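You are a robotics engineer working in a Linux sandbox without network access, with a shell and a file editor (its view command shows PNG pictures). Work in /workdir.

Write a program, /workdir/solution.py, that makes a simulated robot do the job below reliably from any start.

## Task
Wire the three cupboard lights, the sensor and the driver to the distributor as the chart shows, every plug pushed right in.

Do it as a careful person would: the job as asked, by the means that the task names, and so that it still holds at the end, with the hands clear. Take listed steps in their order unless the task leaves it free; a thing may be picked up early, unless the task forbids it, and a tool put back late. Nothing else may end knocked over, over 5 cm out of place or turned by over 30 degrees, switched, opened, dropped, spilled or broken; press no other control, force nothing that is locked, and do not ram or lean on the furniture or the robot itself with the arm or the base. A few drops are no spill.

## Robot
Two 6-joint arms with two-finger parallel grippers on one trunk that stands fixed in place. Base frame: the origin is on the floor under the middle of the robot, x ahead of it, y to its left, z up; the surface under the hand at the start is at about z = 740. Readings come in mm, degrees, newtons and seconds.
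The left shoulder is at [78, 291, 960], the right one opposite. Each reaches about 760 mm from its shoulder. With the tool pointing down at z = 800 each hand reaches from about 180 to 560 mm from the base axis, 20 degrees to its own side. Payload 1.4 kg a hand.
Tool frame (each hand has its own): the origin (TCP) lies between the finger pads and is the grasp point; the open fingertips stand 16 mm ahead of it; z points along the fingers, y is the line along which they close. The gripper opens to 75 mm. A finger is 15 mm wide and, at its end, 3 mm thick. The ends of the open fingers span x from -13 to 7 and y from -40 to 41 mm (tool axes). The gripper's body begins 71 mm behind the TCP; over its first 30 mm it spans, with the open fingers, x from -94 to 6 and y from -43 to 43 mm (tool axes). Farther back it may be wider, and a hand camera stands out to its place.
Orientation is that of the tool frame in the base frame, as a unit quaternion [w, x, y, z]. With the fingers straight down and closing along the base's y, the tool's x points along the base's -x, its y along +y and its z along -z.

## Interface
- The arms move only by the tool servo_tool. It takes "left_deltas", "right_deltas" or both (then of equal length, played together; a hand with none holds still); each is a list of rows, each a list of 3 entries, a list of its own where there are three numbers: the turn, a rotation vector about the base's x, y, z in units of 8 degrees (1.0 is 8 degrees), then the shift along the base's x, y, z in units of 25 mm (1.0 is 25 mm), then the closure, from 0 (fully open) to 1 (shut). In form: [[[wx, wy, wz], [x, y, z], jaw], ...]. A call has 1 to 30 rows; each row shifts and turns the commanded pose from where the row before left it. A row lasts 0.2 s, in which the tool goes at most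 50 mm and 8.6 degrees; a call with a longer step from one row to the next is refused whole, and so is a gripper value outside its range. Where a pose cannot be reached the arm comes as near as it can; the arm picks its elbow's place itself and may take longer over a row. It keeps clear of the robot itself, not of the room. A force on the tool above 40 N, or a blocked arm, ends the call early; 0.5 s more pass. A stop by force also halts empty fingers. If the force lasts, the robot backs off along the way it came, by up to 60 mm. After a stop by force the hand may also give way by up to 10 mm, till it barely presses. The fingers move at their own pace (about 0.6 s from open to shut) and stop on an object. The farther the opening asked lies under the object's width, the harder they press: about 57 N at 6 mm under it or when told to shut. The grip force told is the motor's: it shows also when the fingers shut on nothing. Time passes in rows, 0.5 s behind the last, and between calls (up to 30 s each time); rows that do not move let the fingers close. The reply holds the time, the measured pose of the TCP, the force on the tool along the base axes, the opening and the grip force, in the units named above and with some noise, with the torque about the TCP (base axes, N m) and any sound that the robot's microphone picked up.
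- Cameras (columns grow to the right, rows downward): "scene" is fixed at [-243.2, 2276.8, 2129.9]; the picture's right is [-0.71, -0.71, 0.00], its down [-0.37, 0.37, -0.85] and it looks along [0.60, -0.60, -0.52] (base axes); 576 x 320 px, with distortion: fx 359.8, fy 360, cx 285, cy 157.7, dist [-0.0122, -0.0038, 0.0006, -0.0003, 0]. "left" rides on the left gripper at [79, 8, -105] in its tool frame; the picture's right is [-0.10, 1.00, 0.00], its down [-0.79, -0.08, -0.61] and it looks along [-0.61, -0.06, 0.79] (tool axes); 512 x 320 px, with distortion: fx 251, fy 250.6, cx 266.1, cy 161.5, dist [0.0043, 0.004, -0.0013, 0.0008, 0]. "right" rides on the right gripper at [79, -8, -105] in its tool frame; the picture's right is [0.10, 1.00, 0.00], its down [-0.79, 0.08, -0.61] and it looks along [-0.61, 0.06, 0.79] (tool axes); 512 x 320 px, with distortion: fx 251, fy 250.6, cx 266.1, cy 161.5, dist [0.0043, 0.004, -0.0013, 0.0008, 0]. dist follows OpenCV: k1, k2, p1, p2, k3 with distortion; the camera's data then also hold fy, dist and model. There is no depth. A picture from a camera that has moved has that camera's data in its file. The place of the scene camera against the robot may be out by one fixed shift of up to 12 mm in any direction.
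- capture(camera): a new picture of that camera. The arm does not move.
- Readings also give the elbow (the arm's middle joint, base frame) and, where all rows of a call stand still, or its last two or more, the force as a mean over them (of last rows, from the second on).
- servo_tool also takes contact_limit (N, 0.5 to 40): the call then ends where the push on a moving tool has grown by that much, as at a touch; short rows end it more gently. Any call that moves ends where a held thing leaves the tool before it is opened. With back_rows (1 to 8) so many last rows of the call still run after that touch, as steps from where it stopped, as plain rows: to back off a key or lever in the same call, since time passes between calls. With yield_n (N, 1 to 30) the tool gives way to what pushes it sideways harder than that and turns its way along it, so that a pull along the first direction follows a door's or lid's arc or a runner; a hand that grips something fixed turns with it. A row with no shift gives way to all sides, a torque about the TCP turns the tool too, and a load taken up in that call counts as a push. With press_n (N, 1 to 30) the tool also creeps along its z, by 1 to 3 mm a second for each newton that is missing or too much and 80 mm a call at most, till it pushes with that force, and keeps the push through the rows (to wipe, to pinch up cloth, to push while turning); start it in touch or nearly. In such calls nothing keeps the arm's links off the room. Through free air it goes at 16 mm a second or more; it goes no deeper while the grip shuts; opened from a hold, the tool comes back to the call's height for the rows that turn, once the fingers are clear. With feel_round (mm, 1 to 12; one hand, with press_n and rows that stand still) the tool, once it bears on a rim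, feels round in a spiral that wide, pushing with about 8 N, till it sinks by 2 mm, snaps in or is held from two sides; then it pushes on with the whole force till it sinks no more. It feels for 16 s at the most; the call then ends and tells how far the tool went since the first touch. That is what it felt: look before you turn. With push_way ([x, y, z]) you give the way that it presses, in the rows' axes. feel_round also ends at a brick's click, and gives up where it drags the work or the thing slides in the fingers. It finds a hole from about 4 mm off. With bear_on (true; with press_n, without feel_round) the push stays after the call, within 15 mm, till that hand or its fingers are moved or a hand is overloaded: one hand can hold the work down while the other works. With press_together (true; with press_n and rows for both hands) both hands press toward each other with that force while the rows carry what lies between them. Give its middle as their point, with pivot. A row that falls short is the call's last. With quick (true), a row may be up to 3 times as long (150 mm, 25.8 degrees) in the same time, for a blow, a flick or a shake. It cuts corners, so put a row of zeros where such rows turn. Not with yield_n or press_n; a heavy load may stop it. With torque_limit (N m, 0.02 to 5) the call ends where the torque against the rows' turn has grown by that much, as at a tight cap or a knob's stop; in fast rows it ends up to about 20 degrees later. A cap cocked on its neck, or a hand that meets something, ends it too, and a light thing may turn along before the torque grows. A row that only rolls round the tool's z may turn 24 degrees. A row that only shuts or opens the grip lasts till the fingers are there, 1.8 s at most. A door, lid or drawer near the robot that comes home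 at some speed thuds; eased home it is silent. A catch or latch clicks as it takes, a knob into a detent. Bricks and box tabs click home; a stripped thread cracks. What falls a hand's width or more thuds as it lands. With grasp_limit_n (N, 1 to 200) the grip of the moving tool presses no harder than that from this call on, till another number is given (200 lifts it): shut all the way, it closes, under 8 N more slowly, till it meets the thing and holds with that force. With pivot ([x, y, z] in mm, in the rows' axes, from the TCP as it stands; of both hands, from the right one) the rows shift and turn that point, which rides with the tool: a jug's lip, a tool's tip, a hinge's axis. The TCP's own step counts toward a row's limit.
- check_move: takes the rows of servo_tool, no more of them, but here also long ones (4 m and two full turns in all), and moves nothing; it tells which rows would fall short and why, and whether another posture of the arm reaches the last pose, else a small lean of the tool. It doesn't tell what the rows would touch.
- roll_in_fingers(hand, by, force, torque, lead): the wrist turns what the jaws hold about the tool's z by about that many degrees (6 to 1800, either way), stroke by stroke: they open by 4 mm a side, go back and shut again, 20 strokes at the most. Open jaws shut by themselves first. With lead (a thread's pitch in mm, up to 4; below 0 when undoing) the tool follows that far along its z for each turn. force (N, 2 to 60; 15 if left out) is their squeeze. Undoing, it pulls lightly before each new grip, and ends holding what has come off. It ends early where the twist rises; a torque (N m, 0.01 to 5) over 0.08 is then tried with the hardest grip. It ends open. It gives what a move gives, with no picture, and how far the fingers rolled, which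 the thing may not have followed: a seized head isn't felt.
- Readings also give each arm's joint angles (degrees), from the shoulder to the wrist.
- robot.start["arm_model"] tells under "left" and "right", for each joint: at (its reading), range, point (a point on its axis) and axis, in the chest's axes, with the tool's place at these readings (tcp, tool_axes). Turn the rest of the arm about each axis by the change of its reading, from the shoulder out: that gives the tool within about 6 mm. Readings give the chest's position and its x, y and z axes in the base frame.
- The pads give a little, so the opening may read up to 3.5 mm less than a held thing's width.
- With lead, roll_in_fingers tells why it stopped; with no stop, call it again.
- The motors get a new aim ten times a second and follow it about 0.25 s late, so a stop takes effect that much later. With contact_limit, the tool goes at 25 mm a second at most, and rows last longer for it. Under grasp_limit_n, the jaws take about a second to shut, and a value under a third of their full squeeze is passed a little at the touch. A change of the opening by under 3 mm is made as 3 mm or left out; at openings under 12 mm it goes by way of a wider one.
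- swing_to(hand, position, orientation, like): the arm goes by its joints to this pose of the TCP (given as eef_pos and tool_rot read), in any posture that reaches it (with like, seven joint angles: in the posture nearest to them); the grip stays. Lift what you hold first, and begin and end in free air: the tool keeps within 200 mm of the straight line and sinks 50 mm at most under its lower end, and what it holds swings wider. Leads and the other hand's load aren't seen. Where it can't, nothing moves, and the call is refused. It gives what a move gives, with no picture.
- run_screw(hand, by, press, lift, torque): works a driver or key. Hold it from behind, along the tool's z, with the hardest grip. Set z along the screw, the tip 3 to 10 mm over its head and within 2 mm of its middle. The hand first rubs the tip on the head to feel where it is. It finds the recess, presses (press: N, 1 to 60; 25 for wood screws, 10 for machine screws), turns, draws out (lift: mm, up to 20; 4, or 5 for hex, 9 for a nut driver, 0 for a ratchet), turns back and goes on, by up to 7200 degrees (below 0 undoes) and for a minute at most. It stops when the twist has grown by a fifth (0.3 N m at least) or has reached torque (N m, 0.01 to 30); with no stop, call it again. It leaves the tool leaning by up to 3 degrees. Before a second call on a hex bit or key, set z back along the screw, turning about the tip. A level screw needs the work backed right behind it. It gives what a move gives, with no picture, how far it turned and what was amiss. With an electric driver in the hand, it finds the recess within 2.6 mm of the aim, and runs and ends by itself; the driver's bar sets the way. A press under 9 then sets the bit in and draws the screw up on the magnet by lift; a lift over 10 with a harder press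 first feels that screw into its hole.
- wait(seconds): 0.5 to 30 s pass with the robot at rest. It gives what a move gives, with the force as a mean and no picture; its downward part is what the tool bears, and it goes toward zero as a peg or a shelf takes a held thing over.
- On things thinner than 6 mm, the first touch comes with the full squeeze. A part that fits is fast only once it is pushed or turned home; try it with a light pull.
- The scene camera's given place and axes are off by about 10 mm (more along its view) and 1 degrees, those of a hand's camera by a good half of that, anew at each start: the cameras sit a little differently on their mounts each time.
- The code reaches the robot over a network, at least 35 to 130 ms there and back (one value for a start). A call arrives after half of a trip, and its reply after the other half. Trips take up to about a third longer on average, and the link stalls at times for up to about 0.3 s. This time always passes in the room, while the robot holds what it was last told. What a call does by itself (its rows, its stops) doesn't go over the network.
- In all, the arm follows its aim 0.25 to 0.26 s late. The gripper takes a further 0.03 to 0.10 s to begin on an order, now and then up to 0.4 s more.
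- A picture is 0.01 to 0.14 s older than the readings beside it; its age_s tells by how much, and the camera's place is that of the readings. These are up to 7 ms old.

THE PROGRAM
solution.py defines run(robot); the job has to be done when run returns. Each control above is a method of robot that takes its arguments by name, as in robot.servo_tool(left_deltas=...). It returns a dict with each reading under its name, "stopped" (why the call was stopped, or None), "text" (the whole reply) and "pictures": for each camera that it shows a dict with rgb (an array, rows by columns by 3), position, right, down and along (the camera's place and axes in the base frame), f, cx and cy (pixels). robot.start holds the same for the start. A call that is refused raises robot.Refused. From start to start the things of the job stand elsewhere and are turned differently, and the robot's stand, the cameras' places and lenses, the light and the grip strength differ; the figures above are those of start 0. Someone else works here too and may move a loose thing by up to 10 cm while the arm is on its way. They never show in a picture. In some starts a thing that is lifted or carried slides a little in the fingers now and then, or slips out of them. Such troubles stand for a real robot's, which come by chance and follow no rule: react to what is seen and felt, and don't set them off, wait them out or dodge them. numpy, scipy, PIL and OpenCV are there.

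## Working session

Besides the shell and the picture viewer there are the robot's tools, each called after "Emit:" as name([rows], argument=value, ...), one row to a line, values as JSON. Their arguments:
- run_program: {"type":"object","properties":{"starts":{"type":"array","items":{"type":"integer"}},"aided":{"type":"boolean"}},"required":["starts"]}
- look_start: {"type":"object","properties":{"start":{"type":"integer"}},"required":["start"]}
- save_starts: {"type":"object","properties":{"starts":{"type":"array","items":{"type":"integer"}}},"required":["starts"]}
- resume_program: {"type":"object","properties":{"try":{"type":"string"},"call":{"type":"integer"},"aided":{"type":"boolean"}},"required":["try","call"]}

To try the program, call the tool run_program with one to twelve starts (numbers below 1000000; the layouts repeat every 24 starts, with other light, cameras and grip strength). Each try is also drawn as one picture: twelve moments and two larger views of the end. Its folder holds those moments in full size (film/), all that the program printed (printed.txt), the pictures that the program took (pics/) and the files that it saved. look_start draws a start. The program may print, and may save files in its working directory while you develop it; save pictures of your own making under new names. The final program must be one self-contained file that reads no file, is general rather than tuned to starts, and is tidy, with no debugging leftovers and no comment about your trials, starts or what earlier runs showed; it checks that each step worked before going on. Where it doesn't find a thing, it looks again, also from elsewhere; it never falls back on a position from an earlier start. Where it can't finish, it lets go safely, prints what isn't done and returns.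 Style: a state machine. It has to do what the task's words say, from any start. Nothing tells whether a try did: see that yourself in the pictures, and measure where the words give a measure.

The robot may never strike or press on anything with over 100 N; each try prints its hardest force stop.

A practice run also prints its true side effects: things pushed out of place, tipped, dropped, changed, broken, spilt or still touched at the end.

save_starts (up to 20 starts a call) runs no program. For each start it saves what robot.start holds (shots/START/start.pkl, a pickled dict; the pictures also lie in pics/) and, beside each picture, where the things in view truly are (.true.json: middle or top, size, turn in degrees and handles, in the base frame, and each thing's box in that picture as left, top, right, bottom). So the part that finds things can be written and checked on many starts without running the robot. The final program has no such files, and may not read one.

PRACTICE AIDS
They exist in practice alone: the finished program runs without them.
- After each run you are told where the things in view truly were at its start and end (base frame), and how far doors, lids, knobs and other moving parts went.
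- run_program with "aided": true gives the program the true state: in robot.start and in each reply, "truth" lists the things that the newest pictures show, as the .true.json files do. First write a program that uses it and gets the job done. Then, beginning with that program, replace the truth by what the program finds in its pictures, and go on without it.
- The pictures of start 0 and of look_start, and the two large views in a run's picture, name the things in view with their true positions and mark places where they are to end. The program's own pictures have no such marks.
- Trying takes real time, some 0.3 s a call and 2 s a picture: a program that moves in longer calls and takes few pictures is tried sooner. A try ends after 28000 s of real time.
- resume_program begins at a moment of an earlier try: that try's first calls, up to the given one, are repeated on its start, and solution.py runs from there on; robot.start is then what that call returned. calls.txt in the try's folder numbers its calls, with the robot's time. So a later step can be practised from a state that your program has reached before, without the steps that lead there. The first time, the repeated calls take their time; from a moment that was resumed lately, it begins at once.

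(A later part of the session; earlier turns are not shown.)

```bash
cd /workdir && cat src/z_job.py
```

```text
# ----------------------------------------------------------------------------------------------------------------
# The job
# ----------------------------------------------------------------------------------------------------------------

# Hand poses for the first look round, as (x, y on the arm's own side, z, heading to that side, tilt).
OVERVIEW = ((300, 330, 960, 0, -5), (330, 150, 980, 0, 10), (370, 220, 950, 0, 28), (380, 20, 950, -20, 22),
            (290, 60, 920, -30, 0))
SOCKETS = (*LAMPS, *TERMINALS.values())
LIFT, CARRY = 24.0, 52.0
FLEX = 0.35  # mm that the hand seems to advance for each newton that it pushes with
# Where to try the pin, as (left, up) from the socket; one that misses slides down the face.
PROBES = ((0.0, 0.5), (0.0, 4.5), (2.2, 3.5), (-2.2, 3.5), (0.0, 8.0))
STEADY_PUSH, PUSHES = 10.0, (4.0, 7.0, 10.0, 13.0, 16.0, 19.0, 22.0, 25.0)  # N; above the steady one in pulses
SURE_PAIRING = 25.0
DETOUR = 5.0  # a direct plan that costs more than this is weighed against laying the plug down first
MOST_SETBACKS = 6


class State(enum.Enum):
    SURVEY = "find the board and calibrate the arms"
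    CHART = "read the chart"
    SCAN = "find the loose plugs"
    CHOOSE = "choose the next plug"
    INSPECT = "look closely at the plug"
    ROLL = "roll the plug away from the board"
    PICK = "pick up the plug"
    LAY = "lay the plug down"
    INSERT = "plug it in"
    VERIFY = "check all sockets"
    RECOVER = "let go and get clear"
    FINISH = "withdraw"
    DONE = "done"


class Job:
    """The state machine: each state's method does its step, checks it and returns the next state."""

    def __init__(self, robot):
        self.rig = Rig(robot)
        self.arms = self.rig.arms
        self.views = [View(robot.start["pictures"][arm.hand], arm) for arm in self.arms]
        self.board = self.wiring = self.table = None
        self.step = self.end = self.plan = self.grip = None
        self.is_due = False
        self.setbacks = self.doubts = 0

    def run(self):
        state = State.SURVEY
        while state is not State.DONE:
            note("==", state.name)  #DBG
            try:
                state = getattr(self, state.name.lower())()
            except Trouble as trouble:
                print(f"Could not {state.value}: {trouble}.")
                note("TROUBLE", state.name, trouble)  #DBG
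                self.setbacks += 1
                state = (State.DONE if state is State.FINISH else State.FINISH if self.setbacks > MOST_SETBACKS + 2
                         else State.RECOVER)
        self.report()

    def report(self):
        if not self.wiring:
            print("Not done: nothing is wired.")
        elif self.wiring.loose():
            print("Not done: these plugs are not in:", ", ".join(end.colour for end in self.wiring.loose()) + ".")
        else:
            print("Done: all nine plugs are in.")

    # Looking

    def behold(self, ahead, left, height, swing, tilt, distance, arms=None):
        """A view of a place in the board's frame, by the arm on that side if it can, or None."""
        point = self.board.place(ahead, left, height)
        arms = arms or sorted(self.arms, key=lambda arm: -arm.side * point[1])
        return self.rig.behold(arms, point, self.board.heading + swing, tilt, distance)

    def vary(self, spread):
        """An offset that differs after each setback, so that a second look comes from elsewhere."""
        return spread * math.sin(2.4 * (self.setbacks + self.doubts))

    def look_round(self, arm):
        """Views of the table with open fingers, from which the camera's mount is found."""
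        arm.set_gap(FULL_GAP)
        views = []
        for x, y, z, heading, tilt in OVERVIEW:
            self.rig.reach(arm, vec(x + self.vary(20.0), arm.side * (y + self.vary(40.0)), z),
                           tool_axes(arm.side * heading + self.vary(12.0), tilt))
            views.append(self.rig.look(arm))
        groups = [views] + [list(group) for group in itertools.combinations(views, 2)]
        if arm.eye is arm.told_eye and not any(find_mount(arm, group) for group in groups):
            raise Trouble(f"the {arm.hand} fingertips do not stand out in the pictures")
        return views

    def survey(self):
        views = self.views[:2] + [view for arm in self.arms for view in self.look_round(arm)]
        survey = Survey(self.arms)
        for view in views:
            view.update()
            survey.add(view)
        survey.fit()
        self.board, likeness = Board.find(views)
        note("board", self.board.origin, self.board.heading, likeness)  #DBG
        if likeness < 0.4:
            raise Trouble("the board is not in sight")
        for arm in self.arms[::-1]:
            arm.set_gap(0.0)
            sights = [(-65, left, SOCKET_HEIGHT, 0, 30, 183) for left in (260, 130, 0, -100)]
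            sights += [(-120, -50, TABLE, -85, 20, 235), (-100, 80, TABLE, -50, 20, 235), (-95, 285, TABLE, 45, 20, 235),
                       (-120, 380, TABLE, 80, 20, 235), (-190, 300, TABLE, 0, 0, 235), (-150, 80, TABLE, 0, 0, 235)]
            for ahead, left, height, swing, tilt, distance in sights:
                view = self.behold(ahead, 30.0 + arm.side * left, height, arm.side * swing, tilt, distance, [arm])
                if view:
                    views.append(view)
                    survey.add(view)
        agreeing = survey.fit()
        sighted = self.board.refine(views, SOCKETS)
        note("survey", agreeing, sighted, *[arm.model for arm in self.arms])  #DBG
        if min(agreeing) < 150 or sighted < 8:
            raise Trouble("too few marks and sockets are seen")
        self.views = views
        return State.CHART

    def chart(self):
        readings = []
        for arm in self.arms:
            arm.set_gap(FULL_GAP)
        for left, swing, tilt, distance in ((220, 0, 52, 450), (205, 10, 58, 400), (240, -10, 55, 420), (220, 20, 50, 470)):
            view = self.behold(195.0, left + self.vary(40.0), TABLE + 110.0, swing + self.vary(8.0), tilt, distance)
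            reading = view and read_chart(view, self.board, self.views)
            note("chart", reading)  #DBG
            if reading and reading in readings:
                self.wiring = Wiring(self.board, reading)
                return State.SCAN
            readings.append(reading)
        raise Trouble("no two readings agree")

    def scan(self):
        spots = [(-65, 370), (-180, 370), (-180, 160), (-65, 160), (-65, -50), (-180, -50), (-180, -260), (-65, -260)]
        for arm in self.arms:
            arm.set_gap(0.0)
        views = [self.behold(ahead + self.vary(15.0), left + self.vary(35.0), TABLE, self.vary(15.0), 0.0, 235.0)
                 for ahead, left in (spots[::-1] if self.arms[0] in self.rig.parked else spots)]
        self.table = Scan([view for view in views if view], self.board)
        self.wiring.update(self.table)
        return State.CHOOSE

    # Deciding

    def choose(self):
        if not self.wiring.loose():
            return State.VERIFY
        steps, margin = self.wiring.steps()
        note("margin", margin, self.wiring.misfit[np.triu_indices(6, 1)].round())  #DBG
        if (margin < SURE_PAIRING or not all(step.end.in_sight for step in steps)) and self.doubts < 2:
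            self.doubts += 1
            return State.SCAN
        self.step = next((step for step in steps if self.wiring.is_in_the_way(step, steps[0])), steps[0])
        self.end, self.is_due = self.step.end, self.step is steps[0]
        if not self.end.in_sight:
            raise Trouble(f"a {self.end.colour} plug is not in sight")
        self.make_plan()
        return State.INSPECT

    def planner(self, plug):
        others = [end.plug for end in self.wiring.loose() if end is not self.end and end.in_sight]
        return Planner(self.arms, self.board, plug, self.step.socket, others, self.wiring.seated(), self.end.failures)

    def places(self, planner, stow):
        """Where the chosen plug could be laid down, given where the other end of its lead is."""
        other, arches = self.step.other, set(itertools.chain(*self.wiring.circuits)) - {self.step.socket}
        if other is None or other.socket is not None:
            return planner.places(self.table, self.board.place(-45.0, self.step.other_socket, TABLE), True, arches, stow)
        return planner.places(self.table, other.plug.place(-HALF_LENGTH - TAIL) if other.in_sight else None, False, arches, stow)

    def make_plan(self, sure=True):
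        end, planner = self.end, self.planner(self.end.plug)
        self.plan = cheapest([planner.direct(end.plug)] if self.is_due and sure else [])
        if self.plan.cost > DETOUR:
            grips, rolling = list(planner.grips()), cheapest(planner.rollings())
            detour = planner.detour(grips, self.places(planner, stow=end.colour != WHITE and not self.is_due))
            self.plan = detour if detour.cost + 1.0 < self.plan.cost else self.plan
            self.plan = rolling if not self.plan or rolling.cost < cheapest(grips).cost else self.plan
        if not self.plan:
            raise Trouble(f"no hand can take the {end.colour} plug")
        p, g = self.plan, self.plan.grip  #DBG
        note("plan", end.colour, self.board.local(end.plug.centre)[:2].round(), round(end.plug.heading), "to", self.step.socket, g.arm.hand, "cost", round(p.cost, 1), "z", g.tool[:, 2], "rev" * int(g.tool[1, 1] < 0), "ROLLING" * (g.hold is ROLLING), "along", round(g.hold.along), "roll", p.roll, "goal", p.goal and (self.board.local(p.goal.centre)[:2].round().tolist(), round(p.goal.heading)))  #DBG

    def look_closely(self):
        """Renews the chosen plug's pose from a near view by the arm that is to handle it."""
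        end, grip = self.end, self.plan.grip
        grip.arm.set_gap(OPEN_GAP)
        view = self.rig.behold([grip.arm], end.plug.centre, heading_of(grip.pose(end.plug)[1][:, 1]) - 90.0, 3.0, 205.0)
        if view:
            near = [plug for plug in Scan([view], self.board).plugs(end.colour, end.plug.centre, 45.0)
                    if plug.fit > 0.8 * LEAST_FIT[end.colour] and norm(plug.centre - end.plug.centre) < 30.0]
            note("inspect", [((p.centre - end.plug.centre) @ end.plug.axes, round(wrap(p.heading - end.plug.heading), 1), round(float(p.fit), 2), round(float(p.surety), 2)) for p in near])  #DBG
            if not near:
                raise Trouble(f"the {end.colour} plug is not where it was")
            end.see(min(near, key=lambda plug: norm(plug.centre - end.plug.centre) - 10.0 * plug.fit))

    def inspect(self):
        self.look_closely()
        self.make_plan(sure=self.end.plug.surety > 0.6 or self.end.handled > 2)
        return State.ROLL if self.plan.grip.hold is ROLLING else State.PICK

    # Handling

    def approach(self):
        """Brings the fingertips right over the place where they are to meet the plug. Returns the pose at the plug."""
        rig, grip, plug = self.rig, self.plan.grip, self.end.plug
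        tcp, tool = grip.pose(plug)
        self.end.failures[grip.hold] += 1
        grip.arm.set_gap(grip.hold.gap)
        rig.reach(grip.arm, tcp + 19.0 * UP, tool)
        rig.move(grip.arm, (tcp + 13.0 * UP, tool), speed=5.0)
        rig.settle(grip.arm, tcp + 13.0 * UP, tool, (1.8, 1.0, 2.5), plug.axes)
        return tcp, tool

    def roll(self):
        arm, away, before = self.plan.grip.arm, -self.board.axes[:, 0], self.end.plug.centre
        tcp, tool = self.approach()
        self.rig.move(arm, (tcp, tool), speed=3.0)
        note("pressed", self.board.local(arm.true_pose()[0]) - self.board.local(tcp), arm.force)  #DBG
        self.rig.move(arm, (tcp + 32.0 * away, tool), speed=4.0)
        self.rig.move(arm, (tcp + 32.0 * away + LIFT * UP, tool), speed=9.0)
        self.look_closely()
        if (self.end.plug.centre - before) @ away < 4.0:
            raise Trouble("it has stayed where it was")
        self.end.failures.clear()
        return State.CHOOSE

    def pick(self):
        rig, end, grip = self.rig, self.end, self.plan.grip
        arm, plug = grip.arm, end.plug
        tcp, tool = self.approach()
        rig.move(arm, (tcp, tool), speed=3.5)
        note("down", (arm.true_pose()[0] - tcp) @ plug.axes, arm.force)  #DBG
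        if arm.true_pose()[0][2] < tcp[2] + 6.0 or arm.force[2] < 3.0:
            rig.settle(arm, tcp, tool, (3.0, 2.0, 0.9), plug.axes, nudges=3)
        if arm.true_pose()[0][2] > tcp[2] + 3.5:
            raise Trouble("something lies under the fingers")
        rig.grip(arm, 0.0)
        at, rot = arm.true_pose()
        note("shut", (at - tcp) @ plug.axes, np.degrees(rotvec_of(rot @ tool.T)), arm.gap, arm.force)  #DBG
        if not grip.is_holding():
            raise Trouble("the fingers did not close on the plug alone")
        self.grip = grip.closed(at, rot, plug)
        self.lift()
        end.failures.clear()
        end.handled += 1
        return State.LAY if self.plan.goal else State.INSERT

    def lift(self):
        """Raises the held plug, drawing it back from under whatever may lie on its nose and away from the board."""
        arm, plug = self.grip.arm, self.grip.below(self.end.plug)
        at, rot = arm.true_pose()
        shift = -18.0 * level(plug.heading)
        shift -= max(0.0, self.board.local(plug.centre + shift)[0] + 35.0) * self.board.axes[:, 0]
        shift *= arm.strain(at + shift + LIFT * UP, rot) < math.inf
        self.rig.tow(arm, (at + 0.2 * shift + 7.0 * UP, rot), (at + shift + LIFT * UP, rot), speed=9.0)
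        self.grip.check()

    def put_down(self, grip, goal):
        arm = grip.arm
        tcp, tool = grip.pose(goal)
        at, rot = arm.true_pose()
        over = tcp + LIFT * UP - 25.0 * level(goal.heading)
        rise = min(norm(over - at) / 4.0, CARRY - LIFT) * UP
        self.rig.tow(arm, (at + rise, rot), (over + rise, tool), (over, tool), speed=15.0)
        grip.check()
        self.rig.move(arm, (tcp + 6.0 * UP, tool), (tcp - 0.5 * UP, tool), speed=6.0)
        self.end.plug = grip.below(self.end.plug)
        self.let_go(arm)

    def let_go(self, arm):
        self.grip = None
        self.rig.grip(arm, max(arm.gap, OPEN_GAP))
        at, rot = arm.true_pose()
        if at[2] < CRUISE:
            self.rig.move(arm, (vec(at[:2], CRUISE), rot), speed=14.0)

    def lay(self):
        self.put_down(self.grip, self.plan.goal)
        return State.CHOOSE if self.is_due else State.SCAN

    def line_up(self, out, left=0.0, up=0.0):
        """The hand's pose with the held plug so far out of its socket, and so far off the socket's axis."""
        return self.grip.pose(seat(self.board, self.end.colour, self.step.socket + left, SOCKET_HEIGHT + up, out, self.plan.roll))

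    def insert(self):
        rig, arm, pin = self.rig, self.grip.arm, PIN[self.end.colour]
        at, rot = arm.true_pose()
        rig.tow(arm, (at + (CARRY - LIFT) * UP, rot), self.line_up(60.0, 26.0 * arm.side, 28.0), speed=15.0)
        self.grip.check()
        rig.move(arm, self.line_up(32.0, 26.0 * arm.side, 16.0), speed=12.0)
        offset = self.socket_offset(rig.look(arm))
        rig.move(arm, self.line_up(pin + 16.0, offset[0], 12.0), self.line_up(pin + 8.0, *offset), speed=10.0)
        for probe in PROBES:
            rig.move(arm, self.line_up(pin + 2.5, *(offset + probe)), speed=3.0)
            rig.settle(arm, *self.line_up(pin + 2.5, *(offset + probe)), (1.8, 0.5, 0.5), self.board.axes,
                       self.grip.point(HALF_LENGTH + pin), nudges=8)
            self.grip.check()
            note("probe", probe)  #DBG
            if self.push(offset + probe):
                self.end.socket, self.doubts = self.step.socket, 0
                self.let_go(arm)
                return State.SCAN if self.wiring.loose() else State.VERIFY
            rig.move(arm, self.line_up(pin + 14.0, *offset), speed=5.0)
        raise Trouble("the plug does not go home")

    def way_left(self, offset, force=0.0):
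        """How far the held plug seems to be from home, as (out, left, up), while the hand pushes with this force."""
        (at, rot), (tcp, tool) = self.grip.arm.true_pose(), self.line_up(0.0, *offset)
        tip = self.grip.point(HALF_LENGTH + PIN[self.end.colour])
        return (at + rot @ tip - tcp - tool @ tip) @ self.board.axes * [-1, 1, 1] + [FLEX * force, 0, 0]

    def socket_offset(self, view):
        """How far (left, up) the open sockets near the plug's own are seen from where they are reckoned to be."""
        filled = [end.socket for end in self.wiring.ends]
        near = [left for left in SOCKETS if left not in filled and abs(left - self.step.socket) < 100.0]
        sightings = self.board.sightings(view, near, 4.0)
        note("offsets", [(left, (seen - [left, SOCKET_HEIGHT]).round(1)) for left, seen in sightings])  #DBG
        weights = [1.0 / (1.0 + abs(left - self.step.socket) / 30.0) for left, _ in sightings]
        return sum((weight * (seen - [left, SOCKET_HEIGHT]) for weight, (left, seen) in zip(weights, sightings)),
                   np.zeros(2)) / (0.25 + sum(weights))

    def push(self, offset):
        """Feeds the pin into the socket and pushes ever harder until the plug snaps home. Tells whether it did."""
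        rig, arm, pin = self.rig, self.grip.arm, PIN[self.end.colour]
        tcp, tool = self.line_up(0.0, *offset)
        tip, ahead = self.grip.point(HALF_LENGTH + pin), self.board.axes[:, 0]
        rig.heard, outs = "", []
        rig.move(arm, (tcp, tool), speed=2.0)
        note("  fed", self.way_left(offset, 1.5), arm.force)  #DBG
        for force in PUSHES:
            steady = min(force, STEADY_PUSH)
            aim, peak = [rig.loaded(arm, tool, tip, each * ahead) for each in (steady, force)]
            stopped = rig.ramp(arm, peak, peak, peak, aim, aim, aim) if force > steady else rig.ramp(arm, aim, aim)
            out, *aside = self.way_left(offset, 0.0 if stopped else steady)
            outs.append(out)
            note("  push", force, self.way_left(offset, steady), arm.force, rig.heard)  #DBG
            on_face = force > 5.0 and out > pin + 0.5 or force > 12.0 and out > max(pin - 2.5, outs[0] - 0.5)
            sliding = out > pin - 3.5 and norm(aside) > 4.0 + steady / 4.0
            if "snap" in rig.heard or on_face or sliding or (stopped and "force" in stopped):
                break
        rig.ramp(arm, rig.loaded(arm, tool, tip, 0.0 * ahead), pace=4.0)
        note("  eased", self.way_left(offset), arm.force, arm.gap)  #DBG
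        return "snap" in rig.heard

    def verify(self):
        for arm in self.arms:
            arm.set_gap(0.0)
        views = [self.behold(-30.0, left, SOCKET_HEIGHT, 0.0, 0.0, 190.0) for left in (-200, -40, 80, 250)]
        views += [self.behold(-15.0, left, SOCKET_HEIGHT, 0.0, -20.0, 190.0) for left in (250, 80, -40, -200)]
        self.table = Scan([view for view in views if view], self.board)
        note("tails", [round(float(self.table.tail(plug)), 2) for plug in self.wiring.seated()])  #DBG
        return State.FINISH

    def recover(self):
        grip, self.grip = self.grip, None
        if grip and grip.is_holding():
            self.lay_aside(grip)
        for arm in self.arms:
            if arm not in self.rig.parked:
                self.let_go(arm)
        if self.setbacks > MOST_SETBACKS:
            return State.FINISH
        return State.SCAN if self.wiring else State.CHART if len(self.views) > 2 else State.SURVEY

    def lay_aside(self, grip):
        """Draws the held plug back from the board and lays it on a clear spot, unless it lies on the table already."""
        at, rot = grip.arm.true_pose()
        if (at + rot @ grip.point(0.0))[2] > TABLE + 12.0:
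            back = min(LAID + 5.0 - self.board.local(grip.below(self.end.plug).centre)[0], 0.0)
            self.rig.follow(grip.arm, self.rig.path(grip.arm, [(at + back * self.board.axes[:, 0], rot)], 5.0))
            grip.check()
            planner = self.planner(grip.below(self.end.plug))
            self.put_down(grip, planner.detour([Plan(0.0, grip)], self.places(planner, stow=False)).goal or planner.plug)

    def finish(self):
        for arm in self.arms:
            self.rig.park(arm)
        return State.DONE


def run(robot):
    Job(robot).run()
```

```bash
cd /workdir && cat src/a_geometry.py src/b_arm.py
```

```text
"""Wires three cupboard lights, a sensor and a driver to a distributor, as the chart behind them shows."""

import collections
import enum
import functools
import itertools
import math

import cv2
import numpy as np
from scipy import ndimage, optimize, sparse
from scipy.sparse import csgraph

# ----------------------------------------------------------------------------------------------------------------
# Geometry and pictures (mm; angles in degrees unless they are rotation vectors)
# ----------------------------------------------------------------------------------------------------------------

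TABLE = 740.0
UP = np.array([0.0, 0.0, 1.0])
HANDS = ("left", "right")


def vec(*parts):
    return np.hstack(parts).astype(float)


def norm(v, axis=None):
    return np.linalg.norm(v, axis=axis)


def wrap(angle):
    return (angle + 180.0) % 360.0 - 180.0


def heading_of(v):
    return math.degrees(math.atan2(v[1], v[0]))


def level(heading):
    """The level unit vector with that heading."""
    return np.array([math.cos(math.radians(heading)), math.sin(math.radians(heading)), 0.0])


def skew(v):
    v = np.asarray(v, float)
    m = np.zeros(v.shape[:-1] + (3, 3))
    m[..., 0, 1], m[..., 0, 2], m[..., 1, 2] = -v[..., 2], v[..., 1], -v[..., 0]
    return m - np.swapaxes(m, -1, -2)


def turn(rotvec):
    return cv2.Rodrigues(np.asarray(rotvec, float))[0]


def rotvec_of(rot):
    sine = 0.5 * np.array([rot[2, 1] - rot[1, 2], rot[0, 2] - rot[2, 0], rot[1, 0] - rot[0, 1]])
    if np.trace(rot) > 2.9:
        return sine * (1.0 + sine @ sine / 6.0)
    return cv2.Rodrigues(rot)[0].ravel()


def nearest_rotation(m):
    u, _, vt = np.linalg.svd(np.asarray(m, float))
    return u @ vt


def from_quaternion(q):
    q = np.asarray(q, float) / norm(q)
    k = skew(q[1:])
    return np.eye(3) + 2.0 * q[0] * k + 2.0 * k @ k


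def frame(heading, pitch=0.0, roll=0.0):
    """Axes of a thing that points along heading, its nose raised by pitch, its top leaning to the right by roll."""
    heading, pitch, roll = np.radians([heading, pitch, roll])
    return turn([0, 0, heading]) @ turn([0, -pitch, 0]) @ turn([roll, 0, 0])


def tool_axes(heading, tilt=0.0, roll=0.0):
    """The tool's axes with the camera behind it and the fingers slanting forward from straight down by tilt."""
    return frame(heading, 0.0, roll) @ frame(0.0, tilt) @ np.diag([-1.0, 1.0, -1.0])


def blur(image, sigma):
    return cv2.GaussianBlur(image, (0, 0), sigma)


def masked_blur(image, weight, sigma):
    total = blur(weight, sigma) + 1e-4
    if image.ndim == 3:
        weight, total = weight[..., None], total[..., None]
    return blur(image * weight, sigma) / total


def disc(radius):
    return cv2.getStructuringElement(cv2.MORPH_ELLIPSE, (2 * radius + 1, 2 * radius + 1))


def grow(mask, radius):
    return cv2.dilate(mask.astype(np.uint8), disc(radius)) > 0


def shrink(mask, radius):
    return cv2.erode(mask.astype(np.uint8), disc(radius)) > 0


def lookup(image, u, v):
    """Bilinear samples of an image at any number of places."""
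    shape, count = np.shape(u), np.size(u)
    padded = np.zeros((2, -(-count // 1024) * 1024), np.float32)
    padded[0, :count], padded[1, :count] = np.ravel(u), np.ravel(v)
    values = cv2.remap(image, *padded.reshape(2, -1, 1024), cv2.INTER_LINEAR, borderMode=cv2.BORDER_REPLICATE)
    return values.reshape((-1,) + image.shape[2:])[:count].reshape(shape + image.shape[2:])


class Grid:
    """A raster on a plane: cell [row, column] lies at origin + step * (row * down + column * right)."""

    def __init__(self, origin, down, right, shape, step=1.0):
        self.origin, self.down, self.right = vec(origin), vec(down), vec(right)
        self.shape, self.step = shape, step

    def place(self, row, column):
        return self.origin + self.step * (np.multiply.outer(row, self.down) + np.multiply.outer(column, self.right))

    def points(self):
        return self.place(*np.indices(self.shape))

    def cell(self, points):
        offset = (points - self.origin) / self.step
        return offset @ self.down, offset @ self.right


# The finger as (z, front x, thickness) in the tool frame, from its end to the gripper's body.
FINGER = ((16.0, -5.5, 2.5), (-12.0, -31.0, 7.5), (-36.0, -53.0, 16.0), (-52.0, -80.0, 22.0), (-62.0, -94.0, 22.0))
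FINGER_BACK = 6.5
FINGERTIP = np.array([FINGER_BACK, 0.0, FINGER[0][0]])


def finger_slices(gap):
    """The corners of the convex pieces of both fingers and of the gripper's body, in the tool frame."""
    pieces = [np.array([(x, side * (gap / 2 + y), z) for z, front, thick in pair
                        for x in (front, FINGER_BACK) for y in (0.0, thick)])
              for side in (-1, 1) for pair in zip(FINGER, FINGER[1:])]
    half = max(45.0, gap / 2 + 22.0)
    return pieces + [np.array(list(itertools.product((-94.0, 7.0), (-half, half), (-57.0, -80.0))))]


class View:
    """A picture of a hand's camera with the arm's posture and the best estimate of where the camera was."""

    def __init__(self, picture, arm):
        self.arm, self.gap, self.posture = arm, arm.gap, arm.posture()
        self.rgb = np.ascontiguousarray(picture["rgb"])
        self.log = np.log(self.rgb.astype(np.float32) + 10.0)
        self.lens = np.array([[picture["f"], 0, picture["cx"]], [0, picture.get("fy", picture["f"]), picture["cy"]],
                              [0, 0, 1.0]])
        self.dist = vec(picture.get("dist", np.zeros(5)))
        self.slack = np.zeros(6)
        self.update()

    def update(self):
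        """Places the tool and the camera by the arm's model and this picture's own correction."""
        tcp, axes = self.arm.true_pose(self.posture)
        eye, lens_axes = self.arm.camera()
        spin = turn(self.slack[3:])
        self.tool = spin @ axes
        self.eye, self.axes = tcp + axes @ eye + self.slack[:3], self.tool @ lens_axes
        self.tcp = self.eye - self.tool @ eye
        self._open = None

    def project(self, points):
        local = (points - self.eye) @ self.axes
        depth = np.maximum(local[..., 2], 1.0)
        x, y = np.clip(local[..., 0] / depth, -3, 3), np.clip(local[..., 1] / depth, -3, 3)
        k1, k2, p1, p2, k3 = self.dist
        r2 = np.minimum(x * x + y * y, 2.0)
        radial = 1 + r2 * (k1 + r2 * (k2 + r2 * k3))
        u = self.lens[0, 0] * (x * radial + 2 * p1 * x * y + p2 * (r2 + 2 * x * x)) + self.lens[0, 2]
        v = self.lens[1, 1] * (y * radial + p1 * (r2 + 2 * y * y) + 2 * p2 * x * y) + self.lens[1, 2]
        return np.where(local[..., 2] > 1.0, u, -1e3), v

    def undistort(self, pixels):
        return cv2.undistortPoints(np.reshape(pixels, (-1, 1, 2)).astype(float), self.lens, self.dist).reshape(-1, 2)

    def on_plane(self, pixels, point, normal=UP):
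        """Where the rays through these pixels meet a plane."""
        flat = self.undistort(pixels)
        rays = np.c_[flat, np.ones(len(flat))] @ self.axes.T
        return self.eye + rays * (((point - self.eye) @ normal) / (rays @ normal))[:, None]

    def hand_mask(self):
        mask = np.zeros(self.rgb.shape[:2], np.uint8)
        for piece in finger_slices(self.gap):
            corners = np.column_stack(self.project(self.tcp + piece @ self.tool.T))
            cv2.fillConvexPoly(mask, cv2.convexHull(np.round(corners * 8).astype(np.int32)), 1, shift=3)
        return mask

    def open_mask(self):
        """1 where the picture shows the room and 0 on the hand itself and at the rim."""
        if self._open is None:
            self._open = (~grow(self.hand_mask(), self.arm.hand_margin)).astype(np.float32)
            self._open[[0, -1]] = self._open[:, [0, 1, -1]] = 0.0
        return self._open

    def sample(self, points, image=None):
        """The colours (logarithmic, unless another image is given) at these points and whether they are in view."""
        u, v = self.project(points)
        return lookup(self.log if image is None else image, u, v), lookup(self.open_mask(), u, v) > 0.99


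def greenness(log_rgb):
    return log_rgb[..., 1] - 0.5 * (log_rgb[..., 0] + log_rgb[..., 2])
# ----------------------------------------------------------------------------------------------------------------
# The arm: kinematics, a model of how the hand truly lies, and motion
# ----------------------------------------------------------------------------------------------------------------

JOINTS = [0, 1, 3, 4, 5, 6]
# The model's unknowns: joint offsets, sag under gravity, turn and distance of the camera, height of the stand.
OFFSET, SAG, CAMERA_TURN, CAMERA_RANGE, STAND = slice(0, 6), slice(6, 10), slice(10, 13), 13, 14
MODEL_MEAN = vec(0.0, -0.7, 0.3, np.zeros(3), 0.3, 0.1, 2.0, 3.5, np.zeros(3), 1.7, 1.3)
MODEL_SPREAD = vec(0.8, 0.6, 0.6, 2.0, 2.0, 2.0, 0.1, 0.15, 0.4, 1.0, [0.4] * 3, 1.0, 1.0)
GEAR_PLAY = vec(0.18, 0.07, 0.0, 0.0, 0.05, 0.04)
SHOULDER_ROOM, STRAIGHT_ELBOW, FULL_GAP = 190.0, 20.0, 75.0
PLATFORM = vec(215.0, 0.0, 885.0)  # the camera has to stay ahead of this edge or above it


class Chain:
    """The kinematics of one arm, as its motors read it."""

    def __init__(self, start, hand):
        model = start["arm_model"][hand]
        chest, axes = vec(start["chest position"]), nearest_rotation(np.transpose(start["chest axes"]))
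        self.at, self.range = vec(model["at"])[JOINTS], np.array(model["range"], float)[JOINTS]
        self.points = np.array(model["point"], float)[JOINTS] @ axes.T + chest
        self.axes = np.array(model["axis"], float)[JOINTS] @ axes.T
        self.axes /= norm(self.axes, 1)[:, None]
        self.tcp = axes @ vec(model["tcp"]) + chest
        self.tool = axes @ nearest_rotation(np.transpose(model["tool_axes"]))

    def forward(self, q):
        """The tool's place and axes, and a point on each joint's axis with that axis."""
        rot, shift = np.eye(3), np.zeros(3)
        points, axes = np.empty((6, 3)), np.empty((6, 3))
        for j, angle in enumerate(np.radians(q - self.at)):
            points[j], axes[j] = rot @ self.points[j] + shift, rot @ self.axes[j]
            rot = rot @ turn(self.axes[j] * angle)
            shift = points[j] - rot @ self.points[j]
        return rot @ self.tcp + shift, rot @ self.tool, points, axes

    def guess(self, tcp, tool):
        """The first posture, swung toward this place and with the hand turned to these axes."""
        swing = wrap(heading_of(tcp - self.points[0]) - heading_of(self.tcp - self.points[0]))
        spin = heading_of(tool[:, 1]) - heading_of(self.tool[:, 1]) - swing
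        return wrap(self.at + vec(swing, np.zeros(4), spin) * self.axes[:, 2])

    def inverse(self, tcp, tool, guess=None):
        """The joint angles nearest to guess for this pose, and by how much they miss it."""
        q, miss = self.guess(tcp, tool) if guess is None else vec(guess), np.inf
        for _ in range(40):
            at, rot, points, axes = self.forward(q)
            error = vec(tcp - at, 200.0 * rotvec_of(tool @ rot.T))
            miss, before = norm(error), miss
            if miss < 0.02 or abs(before - miss) < 0.002 * miss:
                break
            jacobian = np.vstack([np.einsum("jab,jb->aj", skew(axes), at - points), 200.0 * axes.T])
            step = np.degrees(jacobian.T @ np.linalg.solve(jacobian @ jacobian.T + 25.0 * np.eye(6), error))
            q = np.clip(q + step * min(1.0, 20.0 / np.abs(step).max()), self.range[:, 0], self.range[:, 1])
        return q, miss

    def load(self, q):
        """The torque of gravity on each joint, in units of the hand's weight at 300 mm."""
        tcp, tool, points, axes = self.forward(q)
        masses = ((1, (points[1] + points[2]) / 2, 1.0), (2, (points[2] + points[3]) / 2, 0.8), (3, points[3], 0.4),
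                  (5, tcp + tool @ [-15.0, 0.0, -110.0], 1.0))
        torque = np.zeros(6)
        for last, centre, mass in masses:
            arm = centre - points[:last + 1]
            torque[:last + 1] += mass * (axes[:last + 1, 1] * arm[:, 0] - axes[:last + 1, 0] * arm[:, 1])
        return torque / 300.0


class Arm:
    """What is known about one arm: its readings, the pose last commanded and the model of its errors."""

    def __init__(self, start, hand):
        self.hand, self.side = hand, 1.0 if hand == "left" else -1.0
        self.chain = Chain(start, hand)
        self.model = MODEL_MEAN.copy()
        self.aim = None
        self.read(start)
        self.aim = self.q.copy()
        self.jaw = 0.0
        picture = start["pictures"][hand]
        tcp, tool = self.chain.forward(self.q)[:2]
        self.lens_axes = nearest_rotation(tool.T @ np.transpose([picture[k] for k in ("right", "down", "along")]))
        self.eye = self.told_eye = tool.T @ (vec(picture["position"]) - tcp)
        self.hand_margin = 22

    def read(self, reply):
        joints = vec(reply[self.hand + "_joint angles"])[JOINTS]
        tcp, tool = vec(reply[self.hand + "_eef_pos"]), from_quaternion(reply[self.hand + "_tool_rot"])
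        at, rot, points, axes = self.chain.forward(joints)
        jacobian = np.vstack([np.einsum("jab,jb->aj", skew(axes), at - points) / 0.15, axes.T / 0.0012])
        error = vec((tcp - at) / 0.15, rotvec_of(tool @ rot.T) / 0.0012)
        self.q = joints + np.degrees(np.linalg.solve(jacobian.T @ jacobian + np.eye(6) / 0.0008 ** 2,
                                                     jacobian.T @ error))
        self.gap, self.force = float(reply[self.hand + "_finger_gap"]), vec(reply[self.hand + "_ft_force"])

    def read_picture(self, picture):
        """Takes the posture from the camera's place, since the arm creeps on for a moment after a move."""
        tool = nearest_rotation(np.transpose([picture[k] for k in ("right", "down", "along")])) @ self.lens_axes.T
        self.q = self.chain.inverse(vec(picture["position"]) - tool @ self.told_eye, tool, self.q)[0]

    def set_gap(self, gap):
        """Sets the opening that the fingers take in the next move."""
        self.jaw = float(np.clip(1.0 - gap / FULL_GAP, 0.0, 1.0))

    def posture(self):
        return self.q - GEAR_PLAY * np.tanh(4.0 * (self.aim - self.q))

    def bend(self, q):
        """How far the links stand from the angles that their motors read."""
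        return self.model[OFFSET] + vec(0.0, self.model[SAG], 0.0) * self.chain.load(q)

    def true_pose(self, q=None):
        q = self.posture() if q is None else q
        tcp, tool = self.chain.forward(q + self.bend(q))[:2]
        return tcp + UP * self.model[STAND], tool

    def solve(self, tcp, tool, guess=None):
        """The motor angles that truly give this pose, and by how much they miss it."""
        links, miss = self.chain.inverse(tcp - UP * self.model[STAND], tool, guess)
        return links - self.bend(links - self.bend(links)), miss

    def evasion(self, q):
        """The shortest shift that takes the camera off the robot's own platform in this posture."""
        tcp, tool = self.chain.forward(q)[:2]
        ahead, _, up = np.maximum(PLATFORM - tcp - tool @ self.told_eye, 0.0)
        return vec(ahead, 0, 0) if ahead < up else vec(0, 0, up)

    def strain(self, tcp, tool):
        """A cost for a pose that grows near the joints' ends and as the arm stretches; infinite out of reach."""
        q, miss = self.solve(tcp, tool)
        spare = min((q - self.chain.range[:, 0]).min(), (self.chain.range[:, 1] - q).min(), q[2] - STRAIGHT_ELBOW)
        if miss > 0.5 or spare < 2.0 or self.evasion(q).any():
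            return math.inf
        shoulder, wrist = self.chain.forward(q)[2][[0, 5]]
        if min(norm((tcp - shoulder)[:2]), norm((wrist - shoulder)[:2])) < SHOULDER_ROOM:
            return math.inf
        return 5.0 / spare + max(STRAIGHT_ELBOW + 40.0 - q[2], 0.0) / 20.0

    def camera(self):
        """The camera's place and axes in the tool frame; it is turned about the fingertips, which it sees."""
        spin, lever = turn(np.radians(self.model[CAMERA_TURN])), self.eye - FINGERTIP
        return FINGERTIP + spin @ lever * (1.0 + self.model[CAMERA_RANGE] / norm(lever)), spin @ self.lens_axes

    def camera_jacobian(self, view):
        """How the camera shifts (mm) and turns (radians) with each unknown of the model."""
        points, axes = self.chain.forward(view.posture + self.bend(view.posture))[2:]
        unit = math.radians(1.0)
        jacobian = np.zeros((6, len(self.model)))
        jacobian[:, OFFSET] = unit * np.hstack([np.cross(axes, view.eye - points), axes]).T
        jacobian[:, SAG] = jacobian[:, 1:5] * self.chain.load(view.posture)[1:5]
        lever = view.eye - view.tcp - view.tool @ FINGERTIP
        jacobian[:, CAMERA_TURN] = unit * np.hstack([np.cross(view.tool.T, lever), view.tool.T]).T
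        jacobian[:3, CAMERA_RANGE] = lever / norm(lever)
        jacobian[2, STAND] = 1.0
        return jacobian
```

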